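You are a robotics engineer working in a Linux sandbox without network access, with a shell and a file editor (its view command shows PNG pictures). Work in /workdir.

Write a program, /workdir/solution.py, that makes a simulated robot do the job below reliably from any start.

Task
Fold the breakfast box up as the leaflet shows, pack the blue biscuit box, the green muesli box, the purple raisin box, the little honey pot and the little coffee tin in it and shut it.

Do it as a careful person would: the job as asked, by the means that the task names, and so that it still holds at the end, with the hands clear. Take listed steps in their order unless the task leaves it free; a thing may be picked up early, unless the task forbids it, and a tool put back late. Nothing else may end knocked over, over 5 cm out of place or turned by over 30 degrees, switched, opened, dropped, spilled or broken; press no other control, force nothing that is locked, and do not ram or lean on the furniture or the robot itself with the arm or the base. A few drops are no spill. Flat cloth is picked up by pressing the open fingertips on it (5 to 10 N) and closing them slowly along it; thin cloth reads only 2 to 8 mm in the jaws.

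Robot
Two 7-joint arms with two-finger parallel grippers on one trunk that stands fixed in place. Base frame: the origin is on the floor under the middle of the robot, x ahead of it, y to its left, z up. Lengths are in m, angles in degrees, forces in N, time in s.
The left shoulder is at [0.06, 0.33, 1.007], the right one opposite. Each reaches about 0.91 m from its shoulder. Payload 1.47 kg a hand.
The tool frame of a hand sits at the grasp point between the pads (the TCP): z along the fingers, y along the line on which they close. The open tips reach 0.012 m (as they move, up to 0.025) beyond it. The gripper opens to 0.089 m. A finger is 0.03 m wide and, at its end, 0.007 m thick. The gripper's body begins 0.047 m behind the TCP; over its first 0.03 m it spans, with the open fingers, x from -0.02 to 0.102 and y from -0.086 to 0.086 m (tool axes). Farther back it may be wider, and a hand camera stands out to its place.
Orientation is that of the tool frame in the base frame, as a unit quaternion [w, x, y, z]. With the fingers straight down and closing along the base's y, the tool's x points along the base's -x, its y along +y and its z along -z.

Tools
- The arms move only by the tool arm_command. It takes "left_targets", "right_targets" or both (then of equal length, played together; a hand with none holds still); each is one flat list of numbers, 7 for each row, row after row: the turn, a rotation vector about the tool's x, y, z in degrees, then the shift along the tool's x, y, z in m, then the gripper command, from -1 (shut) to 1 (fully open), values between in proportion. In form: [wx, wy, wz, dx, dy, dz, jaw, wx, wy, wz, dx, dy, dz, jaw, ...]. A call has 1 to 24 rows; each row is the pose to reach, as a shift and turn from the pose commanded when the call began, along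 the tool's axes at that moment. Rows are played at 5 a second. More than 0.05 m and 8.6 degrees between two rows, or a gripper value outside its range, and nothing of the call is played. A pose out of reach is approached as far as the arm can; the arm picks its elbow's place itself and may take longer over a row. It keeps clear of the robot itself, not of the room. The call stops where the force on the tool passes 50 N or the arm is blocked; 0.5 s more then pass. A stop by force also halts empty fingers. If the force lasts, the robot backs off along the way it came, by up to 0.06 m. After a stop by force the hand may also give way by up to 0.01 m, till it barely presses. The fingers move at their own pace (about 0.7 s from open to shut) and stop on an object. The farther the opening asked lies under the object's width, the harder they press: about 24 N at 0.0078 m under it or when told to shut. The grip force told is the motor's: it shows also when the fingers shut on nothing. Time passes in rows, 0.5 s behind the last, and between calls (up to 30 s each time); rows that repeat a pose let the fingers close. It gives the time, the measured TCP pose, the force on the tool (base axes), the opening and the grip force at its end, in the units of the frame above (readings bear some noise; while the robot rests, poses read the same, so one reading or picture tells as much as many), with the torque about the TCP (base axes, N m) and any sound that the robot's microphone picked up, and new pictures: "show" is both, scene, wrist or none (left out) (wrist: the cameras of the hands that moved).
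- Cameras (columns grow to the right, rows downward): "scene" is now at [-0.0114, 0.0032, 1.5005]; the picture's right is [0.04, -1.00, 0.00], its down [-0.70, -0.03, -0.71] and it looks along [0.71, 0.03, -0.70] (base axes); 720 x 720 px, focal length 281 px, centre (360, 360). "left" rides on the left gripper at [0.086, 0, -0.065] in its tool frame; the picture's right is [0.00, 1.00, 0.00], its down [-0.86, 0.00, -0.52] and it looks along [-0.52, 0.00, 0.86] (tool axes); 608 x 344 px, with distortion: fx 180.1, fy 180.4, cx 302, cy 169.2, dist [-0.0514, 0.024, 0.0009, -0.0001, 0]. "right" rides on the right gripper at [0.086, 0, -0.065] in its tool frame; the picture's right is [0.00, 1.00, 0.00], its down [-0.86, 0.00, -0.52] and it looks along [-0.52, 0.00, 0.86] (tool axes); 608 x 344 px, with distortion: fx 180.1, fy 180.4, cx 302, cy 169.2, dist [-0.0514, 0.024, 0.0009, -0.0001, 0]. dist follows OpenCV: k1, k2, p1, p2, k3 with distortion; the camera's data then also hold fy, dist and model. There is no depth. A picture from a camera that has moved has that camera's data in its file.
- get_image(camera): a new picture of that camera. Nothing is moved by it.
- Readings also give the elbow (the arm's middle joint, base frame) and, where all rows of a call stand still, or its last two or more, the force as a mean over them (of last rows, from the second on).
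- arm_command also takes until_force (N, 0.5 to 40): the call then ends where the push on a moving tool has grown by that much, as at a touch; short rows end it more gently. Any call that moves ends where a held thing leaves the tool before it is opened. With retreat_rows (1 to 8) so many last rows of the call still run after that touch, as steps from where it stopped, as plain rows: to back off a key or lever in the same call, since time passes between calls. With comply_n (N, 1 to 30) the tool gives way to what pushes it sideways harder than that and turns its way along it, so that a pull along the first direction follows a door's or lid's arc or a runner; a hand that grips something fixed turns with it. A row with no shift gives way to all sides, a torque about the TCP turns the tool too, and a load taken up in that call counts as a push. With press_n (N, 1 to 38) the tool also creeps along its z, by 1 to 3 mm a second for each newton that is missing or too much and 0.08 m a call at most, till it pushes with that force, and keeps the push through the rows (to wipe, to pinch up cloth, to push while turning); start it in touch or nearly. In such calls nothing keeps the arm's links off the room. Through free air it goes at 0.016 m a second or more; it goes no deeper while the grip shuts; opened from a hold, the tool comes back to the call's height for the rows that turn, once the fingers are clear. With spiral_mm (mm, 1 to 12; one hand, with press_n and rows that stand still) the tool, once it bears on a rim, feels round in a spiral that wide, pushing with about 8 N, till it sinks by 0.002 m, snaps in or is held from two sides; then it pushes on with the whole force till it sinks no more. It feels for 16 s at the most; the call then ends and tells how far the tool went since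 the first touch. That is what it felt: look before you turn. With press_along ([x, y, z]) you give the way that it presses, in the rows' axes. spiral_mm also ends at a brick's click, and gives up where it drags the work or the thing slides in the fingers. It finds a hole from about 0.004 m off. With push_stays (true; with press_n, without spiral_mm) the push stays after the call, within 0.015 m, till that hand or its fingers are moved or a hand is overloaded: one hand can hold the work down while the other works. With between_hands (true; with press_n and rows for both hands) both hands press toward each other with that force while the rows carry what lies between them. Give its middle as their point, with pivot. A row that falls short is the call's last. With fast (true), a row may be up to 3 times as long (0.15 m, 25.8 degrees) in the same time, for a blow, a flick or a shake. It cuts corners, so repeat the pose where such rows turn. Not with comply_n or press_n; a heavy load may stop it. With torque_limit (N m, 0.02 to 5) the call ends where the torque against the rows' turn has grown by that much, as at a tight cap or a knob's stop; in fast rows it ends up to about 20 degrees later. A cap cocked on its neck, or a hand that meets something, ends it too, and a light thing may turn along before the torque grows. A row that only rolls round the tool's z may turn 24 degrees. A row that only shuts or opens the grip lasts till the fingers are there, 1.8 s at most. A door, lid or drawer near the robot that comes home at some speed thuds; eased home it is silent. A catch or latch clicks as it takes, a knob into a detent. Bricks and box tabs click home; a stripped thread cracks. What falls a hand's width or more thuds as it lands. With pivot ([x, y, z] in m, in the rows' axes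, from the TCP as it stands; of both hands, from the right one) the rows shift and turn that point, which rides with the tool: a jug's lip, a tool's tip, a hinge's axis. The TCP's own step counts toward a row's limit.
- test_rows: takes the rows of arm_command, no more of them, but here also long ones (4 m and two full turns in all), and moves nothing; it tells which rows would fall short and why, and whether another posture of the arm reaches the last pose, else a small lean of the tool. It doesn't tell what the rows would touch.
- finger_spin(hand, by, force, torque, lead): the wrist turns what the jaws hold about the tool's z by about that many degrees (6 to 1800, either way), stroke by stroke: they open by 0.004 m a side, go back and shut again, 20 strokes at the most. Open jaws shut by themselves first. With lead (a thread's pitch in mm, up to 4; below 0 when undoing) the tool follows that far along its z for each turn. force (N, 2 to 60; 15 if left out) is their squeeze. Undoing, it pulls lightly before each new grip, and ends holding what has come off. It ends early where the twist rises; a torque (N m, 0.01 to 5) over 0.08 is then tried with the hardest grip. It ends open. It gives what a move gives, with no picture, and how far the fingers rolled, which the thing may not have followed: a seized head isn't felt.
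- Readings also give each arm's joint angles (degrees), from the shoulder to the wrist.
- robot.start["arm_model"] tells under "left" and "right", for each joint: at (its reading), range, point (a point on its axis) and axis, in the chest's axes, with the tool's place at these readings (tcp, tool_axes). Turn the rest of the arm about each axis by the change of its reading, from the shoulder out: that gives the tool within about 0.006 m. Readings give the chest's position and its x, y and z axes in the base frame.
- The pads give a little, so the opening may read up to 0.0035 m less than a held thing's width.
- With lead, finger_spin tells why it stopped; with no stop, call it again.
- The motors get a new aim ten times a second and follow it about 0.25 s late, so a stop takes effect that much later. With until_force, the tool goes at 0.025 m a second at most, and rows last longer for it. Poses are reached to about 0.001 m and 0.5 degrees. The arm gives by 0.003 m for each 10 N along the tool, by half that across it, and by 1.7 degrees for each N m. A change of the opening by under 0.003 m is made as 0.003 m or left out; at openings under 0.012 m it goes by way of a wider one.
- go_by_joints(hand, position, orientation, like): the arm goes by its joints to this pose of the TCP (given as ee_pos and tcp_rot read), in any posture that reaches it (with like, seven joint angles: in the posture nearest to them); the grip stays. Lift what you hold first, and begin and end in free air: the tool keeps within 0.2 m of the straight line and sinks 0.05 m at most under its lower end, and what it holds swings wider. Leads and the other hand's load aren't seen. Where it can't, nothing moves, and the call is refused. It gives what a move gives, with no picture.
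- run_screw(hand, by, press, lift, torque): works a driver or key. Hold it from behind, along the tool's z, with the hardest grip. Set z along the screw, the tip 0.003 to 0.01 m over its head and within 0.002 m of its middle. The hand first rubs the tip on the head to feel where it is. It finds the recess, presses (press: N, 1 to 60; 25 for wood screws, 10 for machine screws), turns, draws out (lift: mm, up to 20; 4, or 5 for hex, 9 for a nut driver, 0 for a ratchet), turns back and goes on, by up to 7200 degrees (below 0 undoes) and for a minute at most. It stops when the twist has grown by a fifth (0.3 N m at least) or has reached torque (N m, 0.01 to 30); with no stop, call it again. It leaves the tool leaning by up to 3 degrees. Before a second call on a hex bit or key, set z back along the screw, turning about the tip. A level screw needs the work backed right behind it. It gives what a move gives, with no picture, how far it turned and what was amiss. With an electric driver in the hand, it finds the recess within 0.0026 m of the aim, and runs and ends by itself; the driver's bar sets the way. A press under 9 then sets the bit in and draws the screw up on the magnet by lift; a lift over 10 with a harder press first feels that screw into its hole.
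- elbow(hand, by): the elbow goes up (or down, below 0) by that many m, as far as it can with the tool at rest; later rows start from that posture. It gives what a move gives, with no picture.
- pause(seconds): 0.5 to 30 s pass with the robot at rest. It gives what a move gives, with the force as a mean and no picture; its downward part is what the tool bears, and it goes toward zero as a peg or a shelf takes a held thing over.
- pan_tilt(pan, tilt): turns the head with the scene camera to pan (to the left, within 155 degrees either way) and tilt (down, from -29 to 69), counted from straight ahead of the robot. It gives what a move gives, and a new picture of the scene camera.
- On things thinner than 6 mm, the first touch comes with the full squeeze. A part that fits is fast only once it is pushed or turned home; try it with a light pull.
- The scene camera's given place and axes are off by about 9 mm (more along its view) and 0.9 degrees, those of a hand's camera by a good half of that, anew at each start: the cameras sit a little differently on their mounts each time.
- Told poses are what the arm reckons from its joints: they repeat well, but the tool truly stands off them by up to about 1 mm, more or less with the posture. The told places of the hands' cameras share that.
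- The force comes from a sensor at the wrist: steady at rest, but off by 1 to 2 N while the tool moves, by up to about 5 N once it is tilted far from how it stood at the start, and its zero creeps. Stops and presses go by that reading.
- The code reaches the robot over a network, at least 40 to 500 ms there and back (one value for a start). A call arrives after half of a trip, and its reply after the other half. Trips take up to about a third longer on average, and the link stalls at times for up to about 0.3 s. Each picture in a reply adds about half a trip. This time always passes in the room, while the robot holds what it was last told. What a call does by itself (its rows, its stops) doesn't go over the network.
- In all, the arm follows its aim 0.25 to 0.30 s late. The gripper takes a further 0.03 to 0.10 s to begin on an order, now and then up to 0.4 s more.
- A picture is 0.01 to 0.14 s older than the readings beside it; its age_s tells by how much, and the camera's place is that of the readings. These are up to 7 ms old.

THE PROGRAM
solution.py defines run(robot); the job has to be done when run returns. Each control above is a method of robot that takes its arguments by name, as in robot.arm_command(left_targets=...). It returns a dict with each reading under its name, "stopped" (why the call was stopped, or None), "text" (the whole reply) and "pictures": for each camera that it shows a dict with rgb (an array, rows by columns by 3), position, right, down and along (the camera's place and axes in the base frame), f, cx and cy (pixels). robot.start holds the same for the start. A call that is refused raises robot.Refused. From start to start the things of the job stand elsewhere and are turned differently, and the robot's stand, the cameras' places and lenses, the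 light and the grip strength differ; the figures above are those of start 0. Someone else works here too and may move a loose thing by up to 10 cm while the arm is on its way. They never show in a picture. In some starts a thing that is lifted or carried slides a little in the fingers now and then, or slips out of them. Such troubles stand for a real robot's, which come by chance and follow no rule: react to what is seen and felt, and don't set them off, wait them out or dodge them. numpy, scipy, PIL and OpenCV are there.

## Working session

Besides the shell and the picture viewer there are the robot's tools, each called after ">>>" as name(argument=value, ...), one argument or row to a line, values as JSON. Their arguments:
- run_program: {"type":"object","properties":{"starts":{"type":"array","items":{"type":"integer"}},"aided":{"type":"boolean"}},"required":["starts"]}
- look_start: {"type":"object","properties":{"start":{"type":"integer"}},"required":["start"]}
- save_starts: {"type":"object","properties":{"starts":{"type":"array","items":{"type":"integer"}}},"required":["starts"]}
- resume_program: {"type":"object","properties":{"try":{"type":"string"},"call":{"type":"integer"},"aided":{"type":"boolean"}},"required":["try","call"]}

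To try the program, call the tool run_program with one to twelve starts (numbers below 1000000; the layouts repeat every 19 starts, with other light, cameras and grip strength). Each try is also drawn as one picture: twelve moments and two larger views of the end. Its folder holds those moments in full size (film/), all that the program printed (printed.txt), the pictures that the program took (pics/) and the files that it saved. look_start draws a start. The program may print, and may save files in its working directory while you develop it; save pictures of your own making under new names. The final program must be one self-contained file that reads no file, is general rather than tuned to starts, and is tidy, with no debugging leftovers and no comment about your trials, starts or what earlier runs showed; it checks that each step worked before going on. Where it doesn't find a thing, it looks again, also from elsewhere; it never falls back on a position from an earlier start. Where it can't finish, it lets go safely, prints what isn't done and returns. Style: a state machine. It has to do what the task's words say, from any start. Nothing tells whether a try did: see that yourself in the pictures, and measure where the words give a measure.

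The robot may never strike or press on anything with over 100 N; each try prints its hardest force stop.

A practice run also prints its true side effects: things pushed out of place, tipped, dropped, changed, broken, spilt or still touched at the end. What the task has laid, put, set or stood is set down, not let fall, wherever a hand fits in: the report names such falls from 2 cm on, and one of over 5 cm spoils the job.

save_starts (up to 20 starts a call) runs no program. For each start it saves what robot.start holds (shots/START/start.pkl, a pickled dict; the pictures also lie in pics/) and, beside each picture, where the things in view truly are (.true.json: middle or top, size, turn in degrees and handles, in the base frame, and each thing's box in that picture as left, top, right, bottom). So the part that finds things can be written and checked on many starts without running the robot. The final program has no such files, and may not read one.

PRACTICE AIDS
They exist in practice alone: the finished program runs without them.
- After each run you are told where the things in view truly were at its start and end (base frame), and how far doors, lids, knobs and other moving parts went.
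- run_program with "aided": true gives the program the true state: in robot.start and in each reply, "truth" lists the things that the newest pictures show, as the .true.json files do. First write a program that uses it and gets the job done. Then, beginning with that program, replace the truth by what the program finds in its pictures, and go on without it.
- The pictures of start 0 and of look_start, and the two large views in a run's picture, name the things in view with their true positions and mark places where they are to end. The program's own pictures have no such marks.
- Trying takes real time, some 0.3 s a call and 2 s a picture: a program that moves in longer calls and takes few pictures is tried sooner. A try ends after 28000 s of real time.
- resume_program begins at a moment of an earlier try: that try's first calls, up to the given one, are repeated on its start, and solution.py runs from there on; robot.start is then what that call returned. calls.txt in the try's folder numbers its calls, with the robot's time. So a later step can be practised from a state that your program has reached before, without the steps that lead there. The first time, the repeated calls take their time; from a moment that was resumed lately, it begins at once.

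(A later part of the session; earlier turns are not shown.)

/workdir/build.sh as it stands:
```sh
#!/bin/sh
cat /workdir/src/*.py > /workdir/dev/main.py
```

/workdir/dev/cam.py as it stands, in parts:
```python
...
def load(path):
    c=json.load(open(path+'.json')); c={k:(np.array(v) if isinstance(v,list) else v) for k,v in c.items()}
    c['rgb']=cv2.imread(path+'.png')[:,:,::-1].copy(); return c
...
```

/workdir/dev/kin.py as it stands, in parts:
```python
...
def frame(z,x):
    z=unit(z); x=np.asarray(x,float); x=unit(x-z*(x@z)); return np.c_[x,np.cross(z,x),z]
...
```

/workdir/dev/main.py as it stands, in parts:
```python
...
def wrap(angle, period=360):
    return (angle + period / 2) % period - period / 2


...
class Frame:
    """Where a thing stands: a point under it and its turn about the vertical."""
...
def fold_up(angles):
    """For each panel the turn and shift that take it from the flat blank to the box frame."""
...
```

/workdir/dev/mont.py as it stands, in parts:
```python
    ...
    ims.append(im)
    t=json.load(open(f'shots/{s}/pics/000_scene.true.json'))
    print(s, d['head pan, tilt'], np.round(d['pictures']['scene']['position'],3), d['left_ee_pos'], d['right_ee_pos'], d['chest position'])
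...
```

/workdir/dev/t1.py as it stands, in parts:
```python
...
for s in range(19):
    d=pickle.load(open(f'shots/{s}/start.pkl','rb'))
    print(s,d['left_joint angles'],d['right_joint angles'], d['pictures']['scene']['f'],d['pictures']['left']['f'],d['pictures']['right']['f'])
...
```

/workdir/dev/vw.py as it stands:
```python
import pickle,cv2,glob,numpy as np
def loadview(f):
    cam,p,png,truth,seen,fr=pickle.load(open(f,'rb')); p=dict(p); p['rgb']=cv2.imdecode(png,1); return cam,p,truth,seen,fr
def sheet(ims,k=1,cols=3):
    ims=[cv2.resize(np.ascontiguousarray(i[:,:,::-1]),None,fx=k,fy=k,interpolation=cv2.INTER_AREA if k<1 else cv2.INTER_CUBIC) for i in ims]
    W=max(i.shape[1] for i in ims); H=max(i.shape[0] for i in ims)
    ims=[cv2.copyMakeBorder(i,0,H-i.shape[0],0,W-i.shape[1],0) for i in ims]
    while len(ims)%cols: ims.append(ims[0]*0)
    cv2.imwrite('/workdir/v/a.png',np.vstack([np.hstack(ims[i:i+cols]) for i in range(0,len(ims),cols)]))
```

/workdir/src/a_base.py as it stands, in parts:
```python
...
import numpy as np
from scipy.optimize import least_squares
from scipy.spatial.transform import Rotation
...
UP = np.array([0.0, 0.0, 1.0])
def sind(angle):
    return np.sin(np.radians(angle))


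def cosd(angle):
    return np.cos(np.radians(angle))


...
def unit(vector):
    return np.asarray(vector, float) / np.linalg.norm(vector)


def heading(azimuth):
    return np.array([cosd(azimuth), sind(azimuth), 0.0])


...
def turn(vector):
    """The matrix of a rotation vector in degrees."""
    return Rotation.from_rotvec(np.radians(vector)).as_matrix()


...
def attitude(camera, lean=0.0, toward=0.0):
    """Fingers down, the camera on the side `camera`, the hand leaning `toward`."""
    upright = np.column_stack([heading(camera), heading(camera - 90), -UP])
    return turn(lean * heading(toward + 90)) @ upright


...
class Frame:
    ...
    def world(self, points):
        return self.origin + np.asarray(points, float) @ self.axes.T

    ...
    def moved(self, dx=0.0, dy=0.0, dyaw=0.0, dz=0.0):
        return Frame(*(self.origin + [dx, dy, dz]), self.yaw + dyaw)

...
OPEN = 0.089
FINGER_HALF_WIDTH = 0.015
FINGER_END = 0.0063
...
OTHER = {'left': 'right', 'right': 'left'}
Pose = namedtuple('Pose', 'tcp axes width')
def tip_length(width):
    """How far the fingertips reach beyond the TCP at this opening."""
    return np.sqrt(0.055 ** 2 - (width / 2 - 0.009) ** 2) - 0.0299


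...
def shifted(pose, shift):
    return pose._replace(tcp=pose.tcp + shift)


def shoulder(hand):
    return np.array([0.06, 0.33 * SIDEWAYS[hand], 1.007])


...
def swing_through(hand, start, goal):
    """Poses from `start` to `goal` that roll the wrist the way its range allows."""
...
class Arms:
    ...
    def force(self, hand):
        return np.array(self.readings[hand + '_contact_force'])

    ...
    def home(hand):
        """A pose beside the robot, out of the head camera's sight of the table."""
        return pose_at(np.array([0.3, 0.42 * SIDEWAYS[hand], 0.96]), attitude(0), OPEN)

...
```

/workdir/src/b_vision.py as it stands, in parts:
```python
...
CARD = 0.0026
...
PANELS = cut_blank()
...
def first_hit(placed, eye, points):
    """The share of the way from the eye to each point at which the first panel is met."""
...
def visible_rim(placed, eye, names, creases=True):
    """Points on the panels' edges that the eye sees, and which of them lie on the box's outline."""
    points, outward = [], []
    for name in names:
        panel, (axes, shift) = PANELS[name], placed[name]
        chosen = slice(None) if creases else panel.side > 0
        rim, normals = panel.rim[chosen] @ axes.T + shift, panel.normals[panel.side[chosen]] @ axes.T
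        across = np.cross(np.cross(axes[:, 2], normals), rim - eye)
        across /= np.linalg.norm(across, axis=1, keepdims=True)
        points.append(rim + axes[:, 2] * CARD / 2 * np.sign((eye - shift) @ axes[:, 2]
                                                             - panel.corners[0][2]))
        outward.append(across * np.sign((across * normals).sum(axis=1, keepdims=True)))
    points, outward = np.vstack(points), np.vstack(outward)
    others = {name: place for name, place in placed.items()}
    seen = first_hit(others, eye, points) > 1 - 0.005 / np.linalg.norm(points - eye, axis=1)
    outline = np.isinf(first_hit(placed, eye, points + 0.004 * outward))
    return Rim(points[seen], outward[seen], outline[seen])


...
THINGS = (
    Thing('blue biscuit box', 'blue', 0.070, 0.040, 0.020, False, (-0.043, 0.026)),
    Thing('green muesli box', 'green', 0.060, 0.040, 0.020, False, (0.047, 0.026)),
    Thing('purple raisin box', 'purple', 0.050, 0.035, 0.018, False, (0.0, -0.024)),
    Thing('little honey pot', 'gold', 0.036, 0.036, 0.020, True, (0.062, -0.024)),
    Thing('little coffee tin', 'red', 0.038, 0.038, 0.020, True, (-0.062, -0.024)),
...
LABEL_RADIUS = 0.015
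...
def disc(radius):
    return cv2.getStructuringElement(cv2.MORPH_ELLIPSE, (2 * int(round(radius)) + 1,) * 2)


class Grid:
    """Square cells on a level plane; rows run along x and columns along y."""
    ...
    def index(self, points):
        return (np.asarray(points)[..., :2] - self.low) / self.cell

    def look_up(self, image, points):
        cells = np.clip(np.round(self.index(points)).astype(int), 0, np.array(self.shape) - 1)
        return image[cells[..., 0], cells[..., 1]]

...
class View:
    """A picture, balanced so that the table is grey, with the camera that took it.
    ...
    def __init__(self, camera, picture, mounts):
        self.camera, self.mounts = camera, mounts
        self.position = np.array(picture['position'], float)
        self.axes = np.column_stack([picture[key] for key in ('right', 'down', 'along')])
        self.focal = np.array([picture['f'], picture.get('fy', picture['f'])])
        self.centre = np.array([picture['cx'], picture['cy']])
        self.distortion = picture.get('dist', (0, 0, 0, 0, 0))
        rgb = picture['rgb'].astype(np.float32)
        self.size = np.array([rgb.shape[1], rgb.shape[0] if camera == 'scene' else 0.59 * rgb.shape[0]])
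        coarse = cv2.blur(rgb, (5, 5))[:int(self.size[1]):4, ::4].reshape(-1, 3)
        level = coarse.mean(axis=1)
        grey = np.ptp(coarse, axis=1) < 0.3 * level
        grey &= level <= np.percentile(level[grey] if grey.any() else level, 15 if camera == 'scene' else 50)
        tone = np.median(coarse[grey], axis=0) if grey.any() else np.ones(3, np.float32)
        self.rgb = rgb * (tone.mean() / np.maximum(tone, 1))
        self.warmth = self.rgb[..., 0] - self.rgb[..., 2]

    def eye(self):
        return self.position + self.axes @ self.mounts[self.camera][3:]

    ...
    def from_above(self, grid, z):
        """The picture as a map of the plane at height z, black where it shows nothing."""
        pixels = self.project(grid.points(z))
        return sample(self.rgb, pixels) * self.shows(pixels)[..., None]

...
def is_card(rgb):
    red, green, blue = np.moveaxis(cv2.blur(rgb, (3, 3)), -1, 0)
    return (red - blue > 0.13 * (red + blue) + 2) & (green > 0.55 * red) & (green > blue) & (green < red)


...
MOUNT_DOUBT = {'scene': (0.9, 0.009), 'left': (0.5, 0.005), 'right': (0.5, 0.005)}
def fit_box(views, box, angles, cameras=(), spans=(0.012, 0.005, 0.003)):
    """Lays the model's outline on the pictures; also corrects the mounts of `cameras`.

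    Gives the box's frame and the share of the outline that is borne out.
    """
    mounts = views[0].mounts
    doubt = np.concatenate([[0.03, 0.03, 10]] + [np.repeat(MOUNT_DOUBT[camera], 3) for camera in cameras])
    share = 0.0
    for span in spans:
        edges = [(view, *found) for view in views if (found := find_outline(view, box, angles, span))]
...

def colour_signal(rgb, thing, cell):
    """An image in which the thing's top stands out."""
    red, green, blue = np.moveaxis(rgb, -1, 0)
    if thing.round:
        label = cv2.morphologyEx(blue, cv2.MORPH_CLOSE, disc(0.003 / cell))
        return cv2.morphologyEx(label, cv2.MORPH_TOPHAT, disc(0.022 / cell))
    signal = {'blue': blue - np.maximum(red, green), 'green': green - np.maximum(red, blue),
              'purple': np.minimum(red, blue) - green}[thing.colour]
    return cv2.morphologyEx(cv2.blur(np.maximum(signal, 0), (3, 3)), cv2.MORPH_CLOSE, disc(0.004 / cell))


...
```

View /workdir/v/a.png

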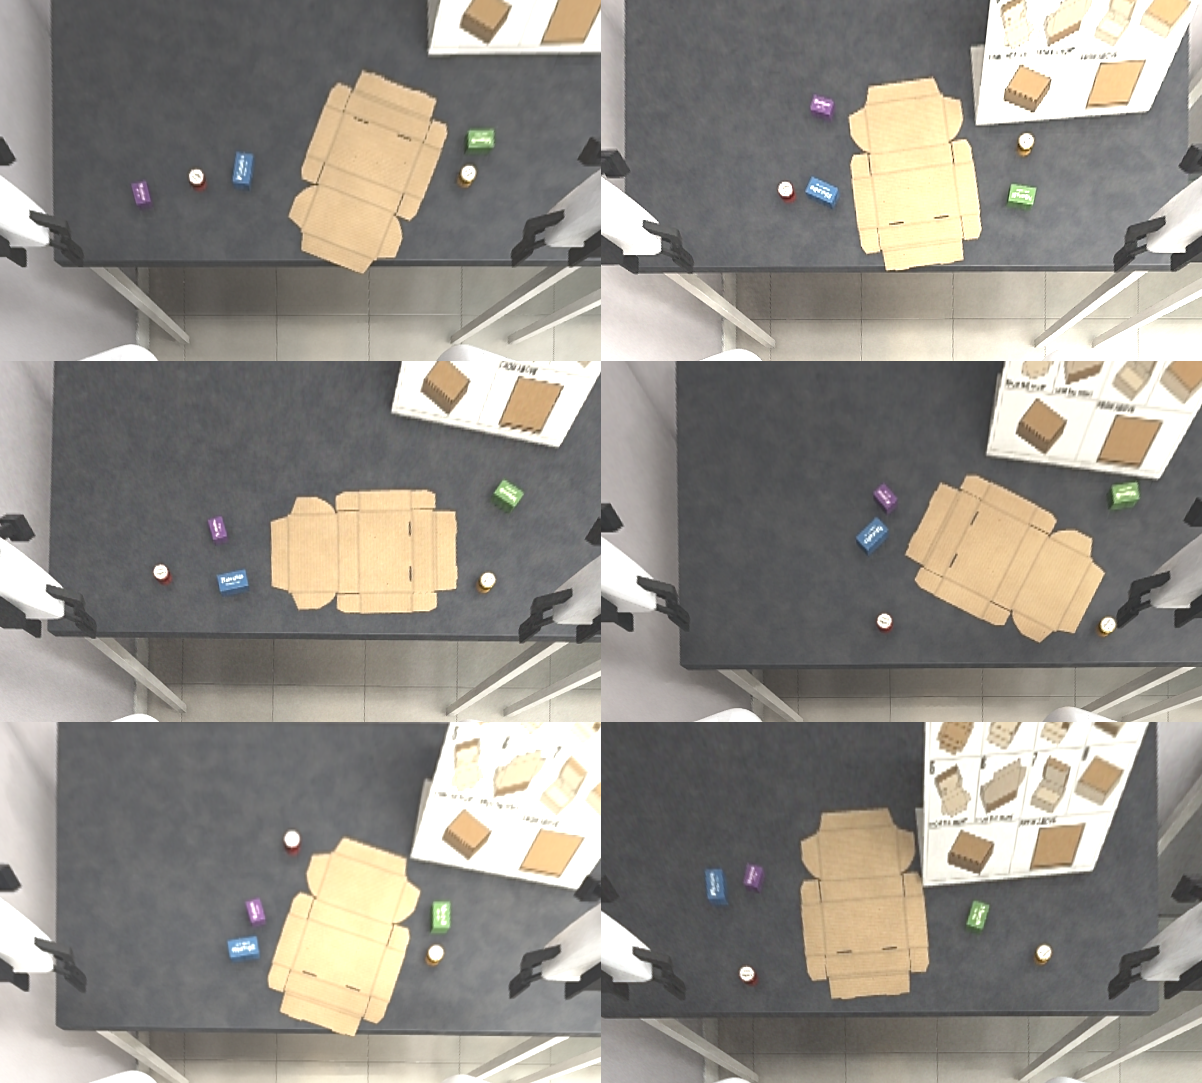

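```bash
cd /workdir && sed -n '80,96p' runs/017_start9/calls.txt | cut -c1-150; grep -n "pinch\|-0.039 0.024\|-0.045 0.02\|-0.042 0.0\|-0.063" log.txt | head -20 | cut -c1-220; ls -la log.txt; cat runs/033_start7/log.txt | cut -c1-200 | head -30
```

```text
80 198.7 s arm_command
81 199.0 s get_image
82 202.0 s go_by_joints
83 203.2 s arm_command
84 204.5 s arm_command
85 206.9 s arm_command
86 209.0 s arm_command
87 210.5 s arm_command
88 211.9 s arm_command
89 213.8 s arm_command
90 215.9 s arm_command
91 217.7 s arm_command
92 219.7 s arm_command
93 220.9 s arm_command
94 222.2 s arm_command
95 222.5 s get_image
96 225.3 s arm_command
-rw-r--r-- 1 agent agent 661 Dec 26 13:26 log.txt
  1 take_posture l(300,420,220) F(0,0,0) w89 box(590,80,1;-86,0)
  2 take_posture r(300,-420,219) F(0,0,-1) w89
  3  pic:scene
  4  pic:scene
  5 travel l(560,83,199) F(0,0,0) w0
  6  pic:left
  7 travel l(560,84,120) F(0,0,0) w0
  8  pic:left
  9 travel l(561,84,200) F(0,0,0) w0
 10  pic:left
 11 travel l(619,427,100) F(0,0,0) w89
 12  pic:left
 13 travel l(639,345,100) F(0,0,0) w89
 14  pic:left
 15 travel l(403,357,100) F(0,0,0) w89
 16  pic:left
 17 travel l(300,420,220) F(0,0,0) w89
 18 travel r(560,84,199) F(0,0,0) w0 j3=42,j7=108
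 19  pic:right
 20 travel r(560,83,120) F(0,-1,0) w0 j3=59,j7=26
 21  pic:right
 22 travel r(560,84,200) F(0,0,0) w0 j3=75,j7=-71
 23  pic:right
 24 travel r(543,-210,100) F(0,0,0) w89 j3=67,j7=25
 25  pic:right
 26 travel r(451,-351,100) F(0,0,0) w89 j3=101,j7=22
 27  pic:right
 28 travel r(300,-421,220) F(0,0,0) w89 j3=139,j7=18
```

```bash
cd /workdir && cat > src/c_plans.py <<'E'
# ---------------------------------------------------------------- plans
#
# A plan is a list of moves. It is only geometry, so it can be weighed before anything moves.

Move = namedtuple('Move', 'kind paths step wait grip', defaults=(0.04, 0.0, None))


def travel(hand, pose):
    """Through free air, over everything on the table."""
    return Move('travel', {hand: [pose]})


def feel(hand, pose):
    """Slowly, where nothing should be in the way."""
    return Move('feel', {hand: [pose]})


def stroke(hand, poses, step=0.04, wait=0.0, grip=None):
    """Along the poses; then `wait` seconds pass, and the fingers must hold something `grip` thick."""
    return Move('stroke', {hand: list(poses)}, step, wait, grip)


def together(left, right):
    return Move('together', {'left': left, 'right': right}, 0.01)


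def pressing(hand, pose, force):
    """The pose to aim at so that the arm, which gives, presses down at `pose` with this force."""
    return shifted(pose, -force * (0.00033 * unit((pose.tcp - shoulder(hand)) * [1, 1, 0]) + 0.0007 * UP))


def press(hand, box, spot, axes, force):
    """The moves that hold the card down with the shut fingertips, and those that let it go."""
    z = CARD + FINGER_HALF_WIDTH * abs(axes[2, 0]) + FINGER_END * abs(axes[2, 1])
    touch, near, above = (box.pose([*spot, z + rise], axes) for rise in (0.0, 0.005, 0.07))
    return ([travel(hand, above), feel(hand, near), stroke(hand, [pressing(hand, touch, force)], 0.004)],
            [stroke(hand, [near], 0.004), stroke(hand, [above])])


Wall = namedtuple('Wall', 'spot along thickness')
FRONT_WALL = Wall((0.0, -0.063), 0, 0.0096)


def side_wall(sign, y=0.0):
    return Wall((sign * HALF_LENGTH, y), 90, CARD)


def pinch(hand, box, wall, camera, z):
    """The moves that take a standing wall between the fingers; they end with the fingertips at height z."""
    axes = attitude(wall.along + 90 - 90 * camera)
    lean = 0.004 * np.sign(wall.spot[0])
    x, y = wall.spot
    return [travel(hand, box.pose([x + lean, y, 0.075], axes, 0.04)),
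            feel(hand, box.pose([x + lean, y, z + 0.003], axes, 0.04)),
            stroke(hand, [box.pose([x, y, z + 0.001], axes, 0.02)] * 2 + [box.pose([x, y, z], axes)] * 4,
                   grip=wall.thickness)]


def let_go(hand, pose):
    """Opens the fingers from a pinch at `pose` and lifts them over the walls."""
    opened = pose._replace(width=0.034)
    return [stroke(hand, [opened] * 3 + [shifted(opened, 0.07 * UP)], 0.03)]


def steering_plan(hand, box, wall, camera, frames, z):
    """Slides and turns the box through the frames by one of its walls."""
    take = pinch(hand, box, wall, camera, z)
    axes = box.axes.T @ take[-1].paths[hand][-1].axes
    path = [frame.pose([*wall.spot, z + 0.002], axes) for frame in frames] + [frames[-1].pose([*wall.spot, z], axes)]
    return take + [stroke(hand, path, 0.012, grip=wall.thickness)] + let_go(hand, path[-1])


def dragging_plan(hand, box, spot, camera, shift):
    """Slides the flat blank along under the spread fingertips."""
    axes = attitude(camera)
    touch, near, above = (box.pose([*spot, CARD + rise], axes, OPEN) for rise in (0.0, 0.005, 0.07))
    pressed = pressing(hand, touch, 9)
    return [travel(hand, above), feel(hand, near), stroke(hand, [pressed, shifted(pressed, shift)], 0.002),
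            stroke(hand, [shifted(near, shift)], 0.004), stroke(hand, [shifted(above, shift)])]


class Lifter:
    """The two spread fingertips at a panel's free edge. Places are (outward from the crease, height)."""

    def __init__(self, hand, box, crease, outward, length, width, camera=1):
        self.hand, self.box, self.length, self.width, self.camera = hand, box, length, width, camera
        self.crease, self.outward = np.array([*crease, 0.0]), heading(outward)

    def pose(self, first, second=None):
        aside = np.cross(UP, self.outward) * (self.width + 0.007) / 2
        one, other = (self.crease + self.outward * out + UP * z + aside * sign
                      for sign, (out, z) in ((1, first), (-1, second or first)))
        y = unit(one - other)
        x = unit(np.cross(y, UP))
        axes = np.column_stack([x * self.camera, -y * self.camera, -np.cross(x, y)])
        return self.box.pose((one + other) / 2 + FINGER_HALF_WIDTH * x, axes, self.width)

    def stroke(self, places, step, wait=0.0):
        return stroke(self.hand, [self.pose(place) for place in places], step, wait)

    def catch(self, bite):
        """One fingertip presses on the edge and rubs it up; the other one then gets under it."""
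        end = self.length
        above, near, down = (self.pose((end + 0.006, z), (end + 0.014, z)) for z in (0.07, 0.006, 0.0))
        steps = [((end - bite, 0.0), (end, 0.0005)), ((end - bite, 0.006), (end, 0.0005)),
                 ((end, 0.006), (end - bite, 0.0005)), ((end, 0.003), (end - bite, 0.003))]
        return [travel(self.hand, above), feel(self.hand, near),
                stroke(self.hand, [down] + [self.pose(*step) for step in steps], 0.003)]

    def at_edge(self, angle, bite):
        bite = np.interp(angle, [20, 45], [bite, 0.002])
        under = np.interp(angle, [10, 60, 90], [0.005, 0.006, 0.012])
        return (self.length - bite) * cosd(angle), (self.length - 0.3 * bite) * sind(angle) - under

    def lift(self, start, goal, bite):
        """Raises the panel by its edge from the angle `start` to `goal`."""
        lowest = np.degrees(0.009 / self.length)
        if start < lowest + 4:
            moves = self.catch(bite)
        else:
            out, z = self.at_edge(max(lowest, min(start, goal) - 12), bite)
            moves = [travel(self.hand, self.pose((out + bite + 0.012, z + 0.07))),
                     feel(self.hand, self.pose((out + bite + 0.012, z)))]
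        angles = np.linspace(max(lowest, min(start, goal) - 12), goal, 20)
        return moves + [self.stroke([self.at_edge(angle, bite) for angle in angles], 0.012)]

    def on_face(self, angles):
        radius = self.length - 0.012
        return [(radius * cosd(angle) + CARD / 2 * sind(angle), radius * sind(angle) + CARD / 2 * (1 - cosd(angle)))
                for angle in angles]

    def fold(self, start, goal, bite):
        """Raises the panel and bends it on to `goal`, where it is held so that the crease sets."""
        moves = self.lift(start, 90, bite)
        if goal > 95:
            moves.append(self.stroke(self.on_face(np.linspace(95, goal, 10)), 0.01, wait=8))
        return moves + [self.stroke(self.on_face(np.linspace(goal, 90, 5)) + [(0.03, 0.04), (0.035, 0.08)], 0.02)]


def side_plan(box, angles, sign, worker, camera, holding):
    """Folds a side up while the other hand holds the base down with the attitude `holding`."""
    hold, release = press(OTHER[worker], box, (-sign * 0.03, 0.0), holding, 17)
    lifter = Lifter(worker, box, (sign * HALF_LENGTH, 0.0), 90 - 90 * sign, 0.0505, OPEN, camera)
    return hold + lifter.fold(angles[SIDE_NAME[sign] + ' side'], 140, 0.007) + release


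def ear_plan(box, end, ears):
    """Sweeps ears in at the front (end -1) or the back (1); `ears` gives each side's angle and how far to bend it."""
    worker = 'left' if end > 0 else 'right'
    axes = attitude(90 * end)

    def behind(sign, angle, z=0.016):
        gap = CARD / 2 + FINGER_HALF_WIDTH * abs(sind(angle)) + 0.013 * abs(cosd(angle))
        return box.pose([sign * (HALF_LENGTH - 0.04 * sind(angle) + gap * cosd(angle)),
                         end * (EAR_HINGE + 0.04 * cosd(angle) + gap * sind(angle)), z], axes)

    moves, release = press(OTHER[worker], box, (0.0, -end * 0.105), attitude(-90 * end, 15, -90 * end), 17)
    for sign, (start, goal) in ears.items():
        start = min(start, 90) - 32
        moves += [travel(worker, behind(sign, start, 0.075)), feel(worker, behind(sign, start)),
                  stroke(worker, [behind(sign, angle) for angle in np.linspace(start, goal, 20)], 0.012, wait=5),
                  stroke(worker, [behind(sign, angle) for angle in np.linspace(goal, 70, 6)]
                         + [behind(sign, 70, 0.075)])]
    return moves + release


def front_plan(box, angles):
    """Raises the front wall, rolls the inner wall over the ears and presses its tabs home."""
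    wall = side_wall(-1, 0.028)
    moves = pinch('left', box, wall, 1, 0.006)
    pinched = moves[-1].paths['left'][-1]
    moves.append(stroke('left', [pressing('left', box.pose([*wall.spot, CARD], attitude(90)), 10)], 0.004))

    lifter = Lifter('right', box, (0.0, -HALF_DEPTH), -90, 0.1045, 0.045)
    moves += lifter.lift(angles['front wall'], 80, 0.007)
    moves += [lifter.stroke([(0.01, 0.09), (0.0, 0.09), (-0.01, 0.088), (-0.02, 0.082), (-0.03, 0.074),
                             (-0.038, 0.064), (-0.04, 0.056), (-0.04, 0.048)], 0.004, wait=3),
              lifter.stroke([(-0.034, 0.08), (0.0, 0.11), (0.05, 0.12)], 0.006)]

    def astride(inner, z, width):
        """The fingers on both sides of the wall, the inner one's face at y = `inner`."""
        return box.pose([0.02, inner - width / 2, z], attitude(0), width)

    moves += [travel('right', astride(-0.13, 0.12, 0.04)),
              stroke('right', [astride(-0.125, 0.08, 0.04), astride(-0.045, 0.08, 0.04)], 0.01),
              stroke('right', [astride(-0.033, 0.065, 0.04)]
                     + [astride(inner, z, inner + 0.069) for inner, z in (
                         (-0.030, 0.054), (-0.030, 0.046), (-0.031, 0.038), (-0.034, 0.030), (-0.039, 0.024),
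                         (-0.043, 0.02), (-0.042, 0.014), (-0.042, 0.007))], 0.003),
              stroke('right', [astride(inner, 0.007, width) for inner, width in (
                  (-0.045, 0.02), (-0.050, 0.012), (-0.055, 0.006), (-0.06, 0.0), (-0.063, 0.0)) for _ in range(4)],
                  wait=6),
              stroke('right', [astride(-0.063, 0.014, 0.0)] * 4, 0.002, wait=3, grip=FRONT_WALL.thickness),
              stroke('right', [astride(-0.048, 0.014, 0.03)] * 3 + [astride(-0.048, 0.08, 0.03)], 0.03)]
    return moves + locking_plan(box) + [stroke('left', [pinched], 0.004)] + let_go('left', pinched)


def locking_plan(box, x=0.03):
    """Presses on the front wall's top, so that the inner wall's tabs go into their slots."""
    above, near, pressed = (box.pose([x, -0.0605, z], attitude(0)) for z in (0.085, 0.058, 0.038))
    return [travel('right', above), stroke('right', [near], 0.01), stroke('right', [pressed], 0.002, wait=1),
            stroke('right', [near], 0.005), stroke('right', [above])]


def lid_edge_plan(box, angles, name, goal):
    """Creases the flap or a wing while the right hand holds the lid down."""
    if name == 'left wing':
        hold, release = press('right', box, (0.02, 0.17), attitude(0, 25, -90), 20)
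    else:
        hold, release = press('right', box, (-0.01, 0.17), attitude(180, 22, -90), 20)
    crease, outward, length, width = {'flap': ((0.0, 0.2395), 90, 0.0415, OPEN),
                                      'right wing': ((0.0965, 0.195), 0, 0.0425, 0.03),
                                      'left wing': ((-0.0965, 0.195), 180, 0.0425, 0.03)}[name]
    return hold + Lifter('left', box, crease, outward, length, width).fold(angles[name], goal, 0.006) + release


BACK_CREASE = np.array([0.0, HALF_DEPTH, CARD / 2])
LID_CREASE = np.array([0.0, HALF_DEPTH, 0.0513])
LID_DEPTH = 0.123


def on_panel(crease, radius, angle, off=0.0):
    """A point `off` outside a panel that rises from a crease along x at this angle to the table."""
    return crease + [0.0, radius * cosd(angle) + off * sind(angle), radius * sind(angle) - off * cosd(angle)]


def back_plan(box):
    """Tips the box by its front wall to get the left hand under the lid, which then raises the back wall."""
    moves = pinch('right', box, FRONT_WALL, 1, 0.008)
    pinched = moves[-1].paths['right'][-1]
    foot = box.world([0.0, -0.068, 0.0])
    tips = [turn(angle * box.axes[:, 0]) for angle in np.linspace(0, 9, 6)]
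    tipped = [Pose(foot + tip @ (pinched.tcp - foot), tip @ pinched.axes, 0.0) for tip in tips]
    axes = attitude(0, 55, 90)

    def under(angles):
        return [box.pose(on_panel(BACK_CREASE, np.interp(angle, [60, 90], [0.152, 0.11]), angle, 0.007), axes)
                for angle in angles]

    return moves + [travel('left', box.pose([0.0, 0.31, 0.09], axes)), stroke('right', tipped),
                    feel('left', box.pose([0.0, 0.29, 0.02], axes)),
                    stroke('left', [box.pose([0.0, 0.222, 0.02], axes)], 0.015), stroke('right', tipped[::-1]),
                    stroke('left', under(np.linspace(12, 97, 14)), 0.015, wait=5),
                    stroke('left', under(np.linspace(97, 38, 9)) + [box.pose([0.0, 0.26, 0.08], axes)], 0.02),
                    *let_go('right', pinched)]


def shutting_plan(box, angles):
    """The left hand brings the lid over; the right one holds the box and then steers the flap in."""
    def pusher(gap, back_wall=None):
        """The open left hand, with one finger on the lid, open by `gap` degrees, and one behind the back wall."""
        lean = np.interp(gap, [0, 35, 60], [15, 45, 55])
        off = CARD / 2 + 0.003 * abs(sind(lean - gap))
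        radius = ((OPEN + 0.003) * cosd(lean) + off * sind(gap) - 0.0019) / cosd(gap) if gap < 38 else 0.078
        finger = on_panel(LID_CREASE, radius, 180 - gap, off)
        if back_wall is not None:
            finger = on_panel(BACK_CREASE, np.interp(back_wall, [60, 90], [0.152, 0.128]), back_wall, 0.003)
        return box.pose(finger - (OPEN / 2 + 0.003) * np.array([0, -cosd(lean), sind(lean)]),
                        attitude(0, lean, 90), OPEN)

    def horn(y, z):
        """The right hand, low and a little open, with its upper fingertip at (y, z)."""
        return box.pose([0, y, z] - (0.0125 + FINGER_END) * np.array([0, cosd(62), sind(62)]),
                        attitude(0, 62, -90), 0.025)

    def on_flap(gap, fold):
        return horn(*on_panel(on_panel(LID_CREASE, LID_DEPTH, 180 - gap), 0.033, 180 - gap + fold, CARD / 2)[1:])

    def on_wall(*places):
        return [box.pose([0, y, z], attitude(0, 55, -90), 0.008) for y, z in places]

    start = angles['back wall'] - 10
    lowering, tucking = np.linspace(40, 27, 10), np.linspace(27, 15, 13)
    return [travel('right', *on_wall((-0.075, 0.075))), stroke('right', on_wall((-0.068, 0.0525)), 0.01),
            stroke('right', on_wall((-0.065, 0.049), (-0.065, 0.040)), 0.003),
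            travel('left', shifted(pusher(90, start), 0.06 * box.axes[:, 1])),
            stroke('left', [pusher(90, angle) for angle in np.linspace(start, 90, 10)], 0.02),
            stroke('left', [pusher(gap) for gap in np.linspace(90, 40, 14)], 0.01),
            stroke('right', on_wall((-0.07, 0.054), (-0.1, 0.075)), 0.005),
            stroke('right', [horn(-0.1, 0.15), on_flap(40, 25)]),
            stroke('right', [on_flap(40, fold) for fold in np.linspace(25, 92, 8)], 0.01),
            together([pusher(gap) for gap in lowering], [on_flap(gap, 92) for gap in lowering]),
            stroke('right', [horn(-0.055, 0.073), horn(-0.038, 0.073)], 0.003),
            together([pusher(gap) for gap in tucking],
                     [horn(-0.038, np.interp(gap, [18, 27], [0.064, 0.073])) for gap in tucking]),
            stroke('right', [horn(-0.06, 0.064)], 0.004), stroke('right', [horn(-0.1, 0.08)], 0.02),
            stroke('left', [pusher(gap) for gap in np.linspace(15, 0, 10)], 0.005, wait=8),
            stroke('left', [shifted(pusher(0), rise * UP) for rise in (0.005, 0.02, 0.08)], 0.01)]


def gripping(thing, place, axes, play=None):
    """The pose that holds a thing by its ends with the attitude `axes` in its frame, or with `play` around it."""
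    pose = place.pose([0.0, 0.0, 0.008 + 0.008 * np.hypot(*axes[:2, 2])], axes, thing.length)
    return pose._replace(width=thing.length - 0.01 if play is None else min(thing.length + 2 * play, OPEN))


def carrying_plan(hand, thing, place, axes, goal, way=()):
    """Takes a thing from `place` and sets it down at `goal`, low over the table and then along the frames `way`."""
    around, held = gripping(thing, place, axes, 0.0095), gripping(thing, place, axes)
    stops = [gripping(thing, frame, axes) for frame in (place.moved(dz=0.03), *(way or [goal.moved(dz=0.03)]))]
    path = [pose for start, end in zip(stops, stops[1:]) for pose in (*swing_through(hand, start, end), end)]
    opened = gripping(thing, goal, axes, 0.003)
    return [travel(hand, shifted(around, -0.09 * around.axes[:, 2])), feel(hand, around),
            stroke(hand, [held] * 4, grip=thing.length), Move('carry', {hand: stops[:1] * 2 + path}, 0.025),
            Move('set down', {hand: [gripping(thing, goal, axes)]}),
            stroke(hand, [opened] * 3 + [shifted(opened, 0.08 * UP)], 0.02)]


def looking_pose(box, spot, camera, height):
    """A pose from which the hand's camera looks down on a spot in the box frame."""
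    return box.pose([*spot, height] - 0.01 * heading(camera), attitude(camera, 10, camera + 180), OPEN)


def hand_balls(hand, pose):
    """The hand and forearm as balls: x, y, z and radius."""
    finger, knuckle, tip = pose.width / 2 + 0.006, 0.02 + 0.42 * pose.width, tip_length(pose.width)
    balls = np.array([ball for side in (-1, 1) for ball in (
        (0, side * finger, tip - 0.014, 0.015), (0, side * finger, tip - 0.035, 0.015),
        (0, side * knuckle, -0.06, 0.026), (0.075, side * 0.02, -0.075, 0.03))]
        + [(0, 0, z, 0.048) for z in (-0.1, -0.15, -0.2, -0.265)])
    balls[:, :3] = pose.tcp + balls[:, :3] @ pose.axes.T
    wrist = balls[-1, :3]
    toward_elbow = unit(unit(shoulder(hand) - wrist) + 0.4 * UP)
    return np.vstack([balls, *[(*(wrist + toward_elbow * length), 0.05) for length in (0.08, 0.16, 0.24)]])


def gap_between(balls, others):
    return (cdist(balls[:, :3], others[:, :3]) - balls[:, 3:] - others[:, 3]).min()


def box_balls(box, angles):
    """The edges of all panels as small balls."""
    rims = box.world(np.vstack([PANELS[name].rim @ axes.T + shift for name, (axes, shift) in fold_up(angles).items()]))
    return np.column_stack([rims, np.full(len(rims), CARD / 2)])


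def thing_balls(thing, place):
    """The thing as a row of balls as wide as it is."""
    half = (thing.length - thing.width) / 2
    radius = thing.width * (0.5 if thing.round else 0.62)
    return np.array([(*place.world([x, 0, thing.height / 2]), radius) for x in (-half, 0, half)])


E
sed -i 's/^from scipy.optimize import least_squares/from scipy.optimize import least_squares\nfrom scipy.spatial.distance import cdist/' src/a_base.py
```

```text
(no output)
```

```bash
cd /workdir && python3 - <<'E'
import re
s=open('src/b_vision.py').read()
s=s.replace("""        points.append(rim + axes[:, 2] * CARD / 2 * np.sign((eye - shift) @ axes[:, 2]
                                                             - panel.corners[0][2]))
""","""        points.append(rim + axes[:, 2] * CARD / 2 * np.sign((eye - shift) @ axes[:, 2]))
""")
s=s.replace("""    others = {name: place for name, place in placed.items()}
    seen = first_hit(others, eye""","""    seen = first_hit(placed, eye""")
i=s.index('def colour_signal'); 
s=s[:i]+'''def family(name):
    """A panel and all that hangs on it."""
    return [name] + [member for child, panel in PANELS.items() if panel.parent == name for member in family(child)]


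def fit_angle(view, box, angles, name, low, high):
    """The angle of a crease at which the model agrees best with the picture."""
    return angles[name]


class Table:
    """The table's height and front edge, where it is bare, and how far each spot is from anything tall."""

    grid = Grid((0.2, -0.8), (1.1, 0.8), 0.004)
    THICKNESS = 0.03

    def __init__(self, view, height):
        self.height = height
        points = self.grid.points(height)
        blue = view.from_above(self.grid, height)[..., 2]
        ends = []
        for y in (-0.22, 0.22):
            profile = np.log(np.median(blue[:, np.abs(points[0, :, 1] - y) < 0.22], axis=1) + 1)
            fall = (profile[:-3] - profile[3:])[:int(0.35 / self.grid.cell)]
            lower_edge = self.grid.low[0] + (fall.argmax() + 1.5) * self.grid.cell
            ends.append(lower_edge + (lower_edge - view.eye()[0]) * self.THICKNESS / (view.eye()[2] - height))
        self.front = np.polyfit((-0.22, 0.22), ends, 1)
        on_top = self.inside(points) > 0
        tone = np.percentile(blue[on_top & (np.abs(points[..., 1]) < 0.45)], 35)
        self.bare = on_top & (blue < 1.5 * tone)
        white = ((blue > 2.0 * tone) & on_top & ~is_card(view.from_above(self.grid, height))).astype(np.uint8)
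        outlines, _ = cv2.findContours(white, cv2.RETR_EXTERNAL, cv2.CHAIN_APPROX_SIMPLE)
        low = np.ones(self.grid.shape, np.uint8)
        for outline in outlines:
            if cv2.contourArea(outline) * self.grid.cell ** 2 > 0.015:
                cv2.fillConvexPoly(low, cv2.convexHull(outline), 0)
        self.free = cv2.distanceTransform(low, cv2.DIST_L2, 5) * self.grid.cell

    def inside(self, points):
        """How far the points lie behind the front edge."""
        return points[..., 0] - np.polyval(self.front, points[..., 1])

    def clearance(self, balls):
        """How far the balls keep from the leaflet and the walls."""
        return (self.grid.look_up(self.free, balls) - balls[:, 3]).min()


def colour_signal(rgb, thing, cell):
    """An image in which the thing's top stands out."""
    red, green, blue = np.moveaxis(rgb, -1, 0)
    if thing.round:
        label = cv2.morphologyEx(blue, cv2.MORPH_CLOSE, disc(0.003 / cell))
        return cv2.morphologyEx(label, cv2.MORPH_TOPHAT, disc(0.022 / cell))
    signal = {'blue': blue - np.maximum(red, green), 'green': green - np.maximum(red, blue),
              'purple': np.minimum(red, blue) - green}[thing.colour]
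    return cv2.morphologyEx(cv2.blur(np.maximum(signal, 0), (3, 3)), cv2.MORPH_CLOSE, disc(0.006 / cell))


def top_pattern(thing, yaw, cell):
    """Weights that take the mean over the thing's top less the mean around it."""
    half = int((np.hypot(thing.length, thing.width) / 2 + 0.006) / cell)
    x, y = (np.indices((2 * half + 1,) * 2) - half) * cell
    if thing.round:
        beyond = np.hypot(x, y) - LABEL_RADIUS
    else:
        beyond = np.maximum(np.abs(x * cosd(yaw) + y * sind(yaw)) - thing.length / 2,
                            np.abs(y * cosd(yaw) - x * sind(yaw)) - thing.width / 2)
    top = np.clip(0.5 - beyond / cell, 0, 1)
    around = np.clip(0.5 - (beyond - 0.005) / cell, 0, 1) - top
    return (top / top.sum() - around / around.sum()).astype(np.float32)


def find_thing(view, thing, grid, floor, allowed=True):
    """The frame of a thing that lies on the level `floor`, or None."""
    rgb = view.from_above(grid, floor + thing.height)
    signal = colour_signal(rgb, thing, grid.cell) / view.tone
    if thing.round:
        red, green, blue = np.moveaxis(cv2.blur(rgb, (3, 3)), -1, 0)
        redness = cv2.dilate(np.minimum(red - 2 * green + blue, red - blue), disc(0.026 / grid.cell)) / view.tone
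        allowed = allowed & ((redness > 0.15) == (thing.colour == 'red'))
    whole = cv2.erode(rgb.any(axis=-1).astype(np.uint8), disc((thing.length / 2 + 0.002) / grid.cell),
                      borderValue=0).astype(bool)

    def best_of(yaws):
        matches = [cv2.filter2D(signal, -1, top_pattern(thing, yaw, grid.cell)) * (allowed & whole) for yaw in yaws]
        which, *cell = np.unravel_index(np.argmax(matches), (len(yaws), *grid.shape))
        return yaws[which], tuple(cell), matches[which][tuple(cell)]

    yaw, cell, contrast = best_of([0] if thing.round else np.arange(0, 180, 12))
    if not thing.round:
        yaw, cell, contrast = best_of(yaw + np.arange(-8, 8.1, 1))
    if DEBUG: DEBUG.append((contrast, redness[cell] if thing.round else 0))
    if contrast < (0.5 if thing.round else 0.1):
        return None
    return Frame(*(grid.low + np.array(cell) * grid.cell), floor, yaw)
DEBUG=[]


'''
s=s.replace("        self.rgb = rgb * (tone.mean() / np.maximum(tone, 1))\n","        self.tone = tone.mean()\n        self.rgb = rgb * (self.tone / np.maximum(tone, 1))\n")
open('src/b_vision.py','w').write(s)
E
./build.sh && cat > dev/t_tab.py <<'E'
import sys,time,json; sys.path.insert(0,'/workdir/dev'); sys.dont_write_bytecode=True
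from vw import *; from main import *; import main
np.set_printoptions(suppress=True,precision=0,linewidth=200)
main.DEBUG.append(0)
ims=[]
for s in range(19):
    st=pickle.load(open(f'shots/{s}/start.pkl','rb'))
    T={t['name']:t for t in json.load(open(f'shots/{s}/pics/000_scene.true.json'))['things']}
    mounts={c:np.zeros(6) for c in MOUNT_DOUBT}
    v=View('scene',st['pictures']['scene'],mounts); tb=Table(v,0.74)
    im=np.clip(v.from_above(tb.grid,0.74)*1.3,0,255).astype(np.uint8); P=tb.grid.points(0.74)
    im[np.abs(tb.inside(P))<0.002]=(255,0,0); im[(tb.free>0)&(tb.free<0.009)]=(0,255,0)
    ims.append(im[::-1,::-1])
    G=Grid((0.3,-0.62),(0.95,0.62),0.002); P=G.points(0.74); ok=(tb.inside(P)>-0.01)&(tb.grid.look_up(tb.free,P)>0.012)
    out=f'{s} tone {v.tone:.0f} edge {tb.front[1]:.3f} {np.degrees(tb.front[0]):.1f}'
    for th in THINGS:
        f=find_thing(v,th,G,0.74,ok); c=main.DEBUG[-1]
        if th.name not in T: out+=f' | hidden {c[0]:.2f}'; continue
        tt=T[th.name]; find_thing(v,th,G,0.74,ok&(np.linalg.norm(P[...,:2]-tt['centre'][:2],axis=-1)>0.07)); c2=main.DEBUG[-1]
        out+=' | '+(str(np.r_[(f.origin[:2]-tt['centre'][:2])*1000,0 if th.round else wrap(f.yaw-tt['yaw'],180)]).replace(' ','') if f else 'None')+f'{c[0]:.2f}/{c2[0]:.2f}'+(f' r{c[1]:.2f}' if th.round else '')
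    print(out)
sheet(ims,0.75,4)
E
python3 dev/t_tab.py
```

```text
0 tone 55 edge 0.387 -15.7 | [41.3.63.]0.14/0.05 | [25.-19.-83.]0.17/0.00 | [22.14.1.]0.19/0.00 | [27.-4.0.]1.53/0.56 r0.00 | [23.11.0.]1.29/0.00 r0.56
1 tone 60 edge 0.319 -14.1 | [-20.-7.84.]0.15/0.04 | [-12.14.2.]0.19/0.01 | [-20.13.3.]0.23/0.01 | [-10.16.0.]1.56/0.56 r0.08 | [-17.11.0.]1.23/0.02 r0.54
2 tone 66 edge 0.367 -16.8 | [-8.-5.1.]0.14/0.03 | None0.06/0.01 | [-13.-5.-1.]0.19/0.01 | [-15.-10.0.]0.92/0.66 r0.06 | [-15.-4.0.]1.43/0.01 r0.55
3 tone 55 edge 0.331 -13.0 | [-7.-14.86.]0.14/0.02 | [-5.17.71.]0.21/0.01 | [-2.7.1.]0.22/0.01 | [-1.1.0.]1.37/0.69 r0.02 | [-7.8.0.]1.15/0.00 r0.53
4 tone 47 edge 0.333 -11.4 | [-3.-8.-3.]0.18/0.04 | [-9.-6.-2.]0.25/0.01 | [-3.-10.0.]0.23/0.01 | [-6.-10.0.]2.13/0.60 r0.04 | [-5.-12.0.]1.87/0.00 r0.53
5 tone 68 edge 0.294 -9.8 | [1.21.-89.]0.14/0.02 | [17.-3.81.]0.16/0.01 | [13.3.-3.]0.21/0.00 | [4.-1.0.]1.29/0.74 r0.01 | [13.0.0.]0.99/0.00 r0.67
6 tone 62 edge 0.370 -15.7 | [4.-19.83.]0.15/0.03 | [11.-3.-86.]0.19/0.00 | [5.-2.-1.]0.21/0.00 | [130.746.0.]0.55/0.55 r0.01 | [8.-3.0.]1.20/0.00 r0.63
7 tone 55 edge 0.460 20.6 | [14.15.74.]0.13/0.03 | [-2.9.1.]0.19/0.01 | [-1.13.-10.]0.16/0.01 | [-1.6.0.]1.61/0.71 r0.03 | None0.00/0.00 r-0.03
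8 tone 62 edge 0.323 -11.9 | [-8.-4.-5.]0.16/0.04 | [-15.9.-4.]0.23/0.03 | [-6.12.23.]0.20/0.00 | [-15.11.0.]1.75/0.70 r0.02 | [-1.10.0.]1.56/0.00 r0.67
9 tone 57 edge 0.298 -9.7 | [26.14.-57.]0.12/0.02 | [-8.-10.-82.]0.17/0.01 | [8.6.-9.]0.18/0.02 | [9.-5.0.]1.28/0.60 r0.07 | [14.6.0.]1.02/-0.00 r0.65
10 tone 69 edge 0.376 -15.2 | [5.-5.0.]0.15/0.04 | [-1.-19.87.]0.18/0.00 | [5.-5.3.]0.17/0.00 | [10.-8.0.]1.37/0.55 r0.03 | [5.-5.0.]1.52/0.00 r0.59
11 tone 59 edge 0.512 14.6 | None0.02/0.02 | [29.-5.86.]0.16/0.03 | [17.25.2.]0.20/0.01 | [41.4.0.]1.38/0.58 r0.04 | [11.25.0.]1.36/0.00 r0.63
12 tone 60 edge 0.342 -12.5 | [11.-10.-1.]0.18/0.03 | None0.03/0.00 | [11.-11.-1.]0.23/0.00 | [-5.-17.0.]0.78/0.62 r0.01 | [10.-11.0.]1.64/-0.00 r0.57
13 tone 60 edge 0.361 -16.3 | [-26.-18.-1.]0.13/0.04 | [-12.-27.2.]0.18/0.02 | [-8.-16.0.]0.23/0.01 | [-12.-23.0.]1.53/0.52 r0.03 | [-7.-16.0.]1.27/0.02 r0.43
14 tone 51 edge 0.320 -14.1 | [-7.22.0.]0.19/0.03 | [-8.1.-5.]0.21/0.00 | [-4.15.1.]0.22/0.01 | [-6.5.0.]1.67/0.58 r0.04 | [-4.21.0.]1.43/-0.00 r0.49
15 tone 46 edge 0.292 -10.3 | [-3.1.-53.]0.15/0.05 | [13.27.86.]0.17/0.01 | [0.16.0.]0.24/0.01 | [3.17.0.]1.51/0.92 r0.05 | [5.18.0.]1.26/0.54 r0.65
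16 tone 56 edge 0.334 -12.5 | [5.3.0.]0.18/0.03 | [-17.-10.71.]0.11/0.00 | [7.5.0.]0.22/0.01 | [2.6.0.]1.72/0.65 r0.02 | [7.5.0.]1.67/0.00 r0.67
17 tone 67 edge 0.290 -10.8 | [1.4.1.]0.17/0.04 | [3.0.0.]0.23/0.00 | [0.3.3.]0.18/0.00 | [4.1.0.]1.52/0.76 r0.01 | [2.4.0.]1.31/-0.00 r0.52
18 tone 50 edge 0.303 -11.9 | [3.9.89.]0.15/0.03 | [33.-34.88.]0.17/0.05 | [10.-11.-82.]0.20/0.01 | [21.-17.0.]1.62/0.76 r0.01 | [15.-2.0.]1.64/0.00 r0.66
```

View /workdir/v/a.png

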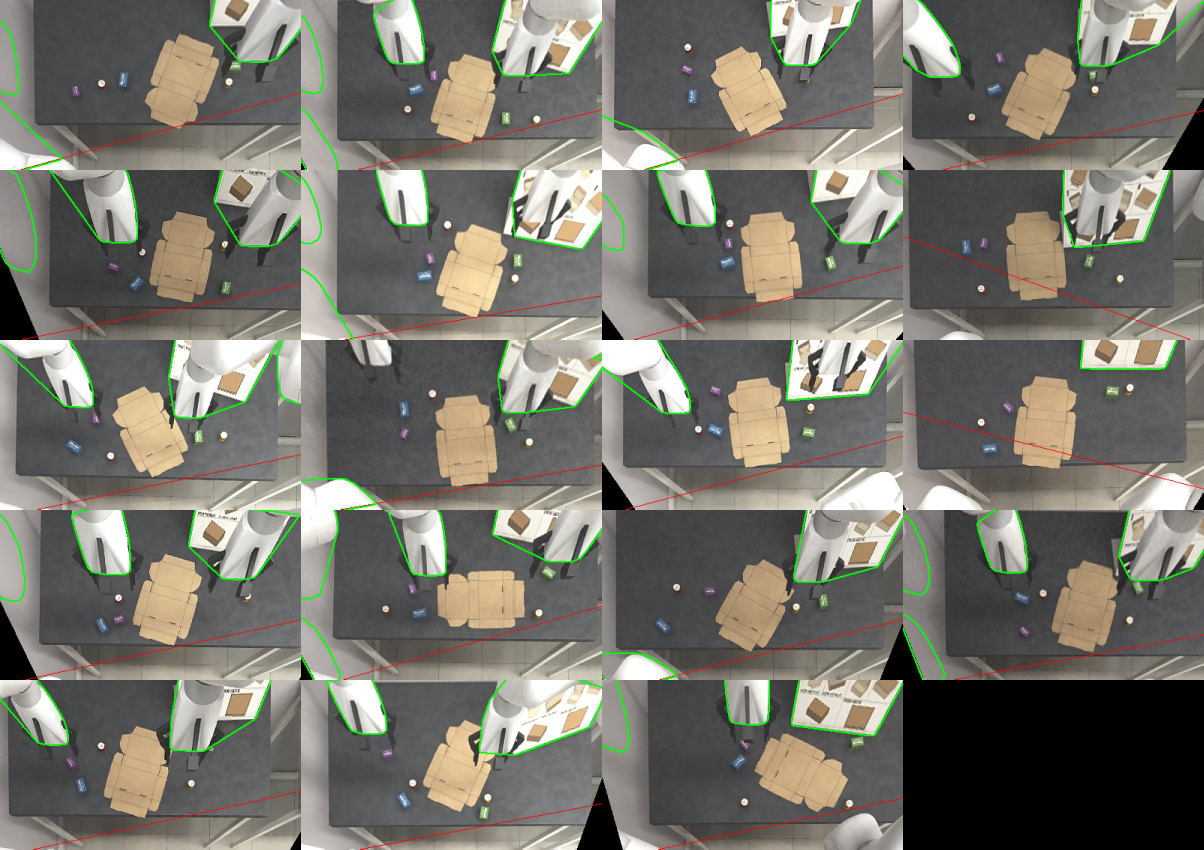

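```bash
cd /workdir && cat > dev/t_x.py <<'E'
import sys,time,json; sys.path.insert(0,'/workdir/dev'); sys.dont_write_bytecode=True
from vw import *; from main import *; import main
np.set_printoptions(suppress=True,precision=0,linewidth=200)
ims=[]
for s in (0,7,9):
    st=pickle.load(open(f'shots/{s}/start.pkl','rb'))
    T={t['name']:t for t in json.load(open(f'shots/{s}/pics/000_scene.true.json'))['things']}
    mounts={c:np.zeros(6) for c in MOUNT_DOUBT}
    v=View('scene',st['pictures']['scene'],mounts)
    g=Table.grid; P=g.points(0.74); blue=v.from_above(g,0.74)[...,2]
    for y in (-0.22,0.22): print(s,y,np.median(blue[:,np.abs(P[0,:,1]-y)<0.22],axis=1)[20:90:2])
    for th in THINGS[:2]:
        c=np.array(T[th.name]['centre']); G=Grid(c-0.08,c+0.08,0.002); rgb=v.from_above(G,0.76)
        sg=colour_signal(rgb,th,0.002); print(sg.max(),sg.dtype)
        ims+=[np.clip(rgb*1.5,0,255).astype(np.uint8),np.clip(np.dstack([sg]*3)*5,0,255).astype(np.uint8)]
sheet(ims,3,4)
E
python3 dev/t_x.py
```

```text
0 -0.22 [104.  99.  93.  89.  86.  74.  79.  79.  77.  77.  78.  77.  77.  77.  77.  77.  77.  78.  79.  77.  50.  68.  69.  72.  87.  88.  87.  88.  90.  89.  92.  91.  92.  92.  94.]
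0 0.22 [84. 80. 76. 72. 69. 58. 56. 55. 54. 54. 53. 53. 53. 53. 53. 53. 54. 53. 53. 53. 48. 58. 61. 61. 60. 60. 60. 59. 59. 60. 60. 59. 59. 59. 59.]
26.211266 float32
25.249886 float32
7 -0.22 [67. 76. 76. 75. 76. 75. 75. 77. 80. 79. 83. 47. 61. 65. 66. 67. 66. 66. 66. 66. 66. 66. 66. 67. 66. 65. 65. 64. 65. 65. 65. 64. 65. 63. 64.]
7 0.22 [56. 54. 54. 54. 53. 53. 52. 53. 52. 52. 53. 48. 63. 61. 61. 60. 60. 60. 60. 60. 60. 59. 80. 82. 84. 87. 84. 84. 83. 77. 74. 79. 69. 80. 81.]
22.65803 float32
24.823206 float32
9 -0.22 [ 85.  82.  83.  83.  83.  84.  52.  81.  78.  78.  78.  79.  78.  80.  79. 100. 100. 101.  99.  95.  79.  98.  92. 100.  99. 100.  96.  97.  95.  95.  95.  93.  92.  94.  94.]
9 0.22 [58. 57. 58. 56. 56. 56. 51. 69. 68. 68. 68. 68. 67. 67. 67. 67. 66. 66. 66. 66. 67. 67. 67. 66. 66. 66. 65. 64. 63. 63. 62. 63. 63. 63. 61.]
24.305788 float32
27.008219 float32
```

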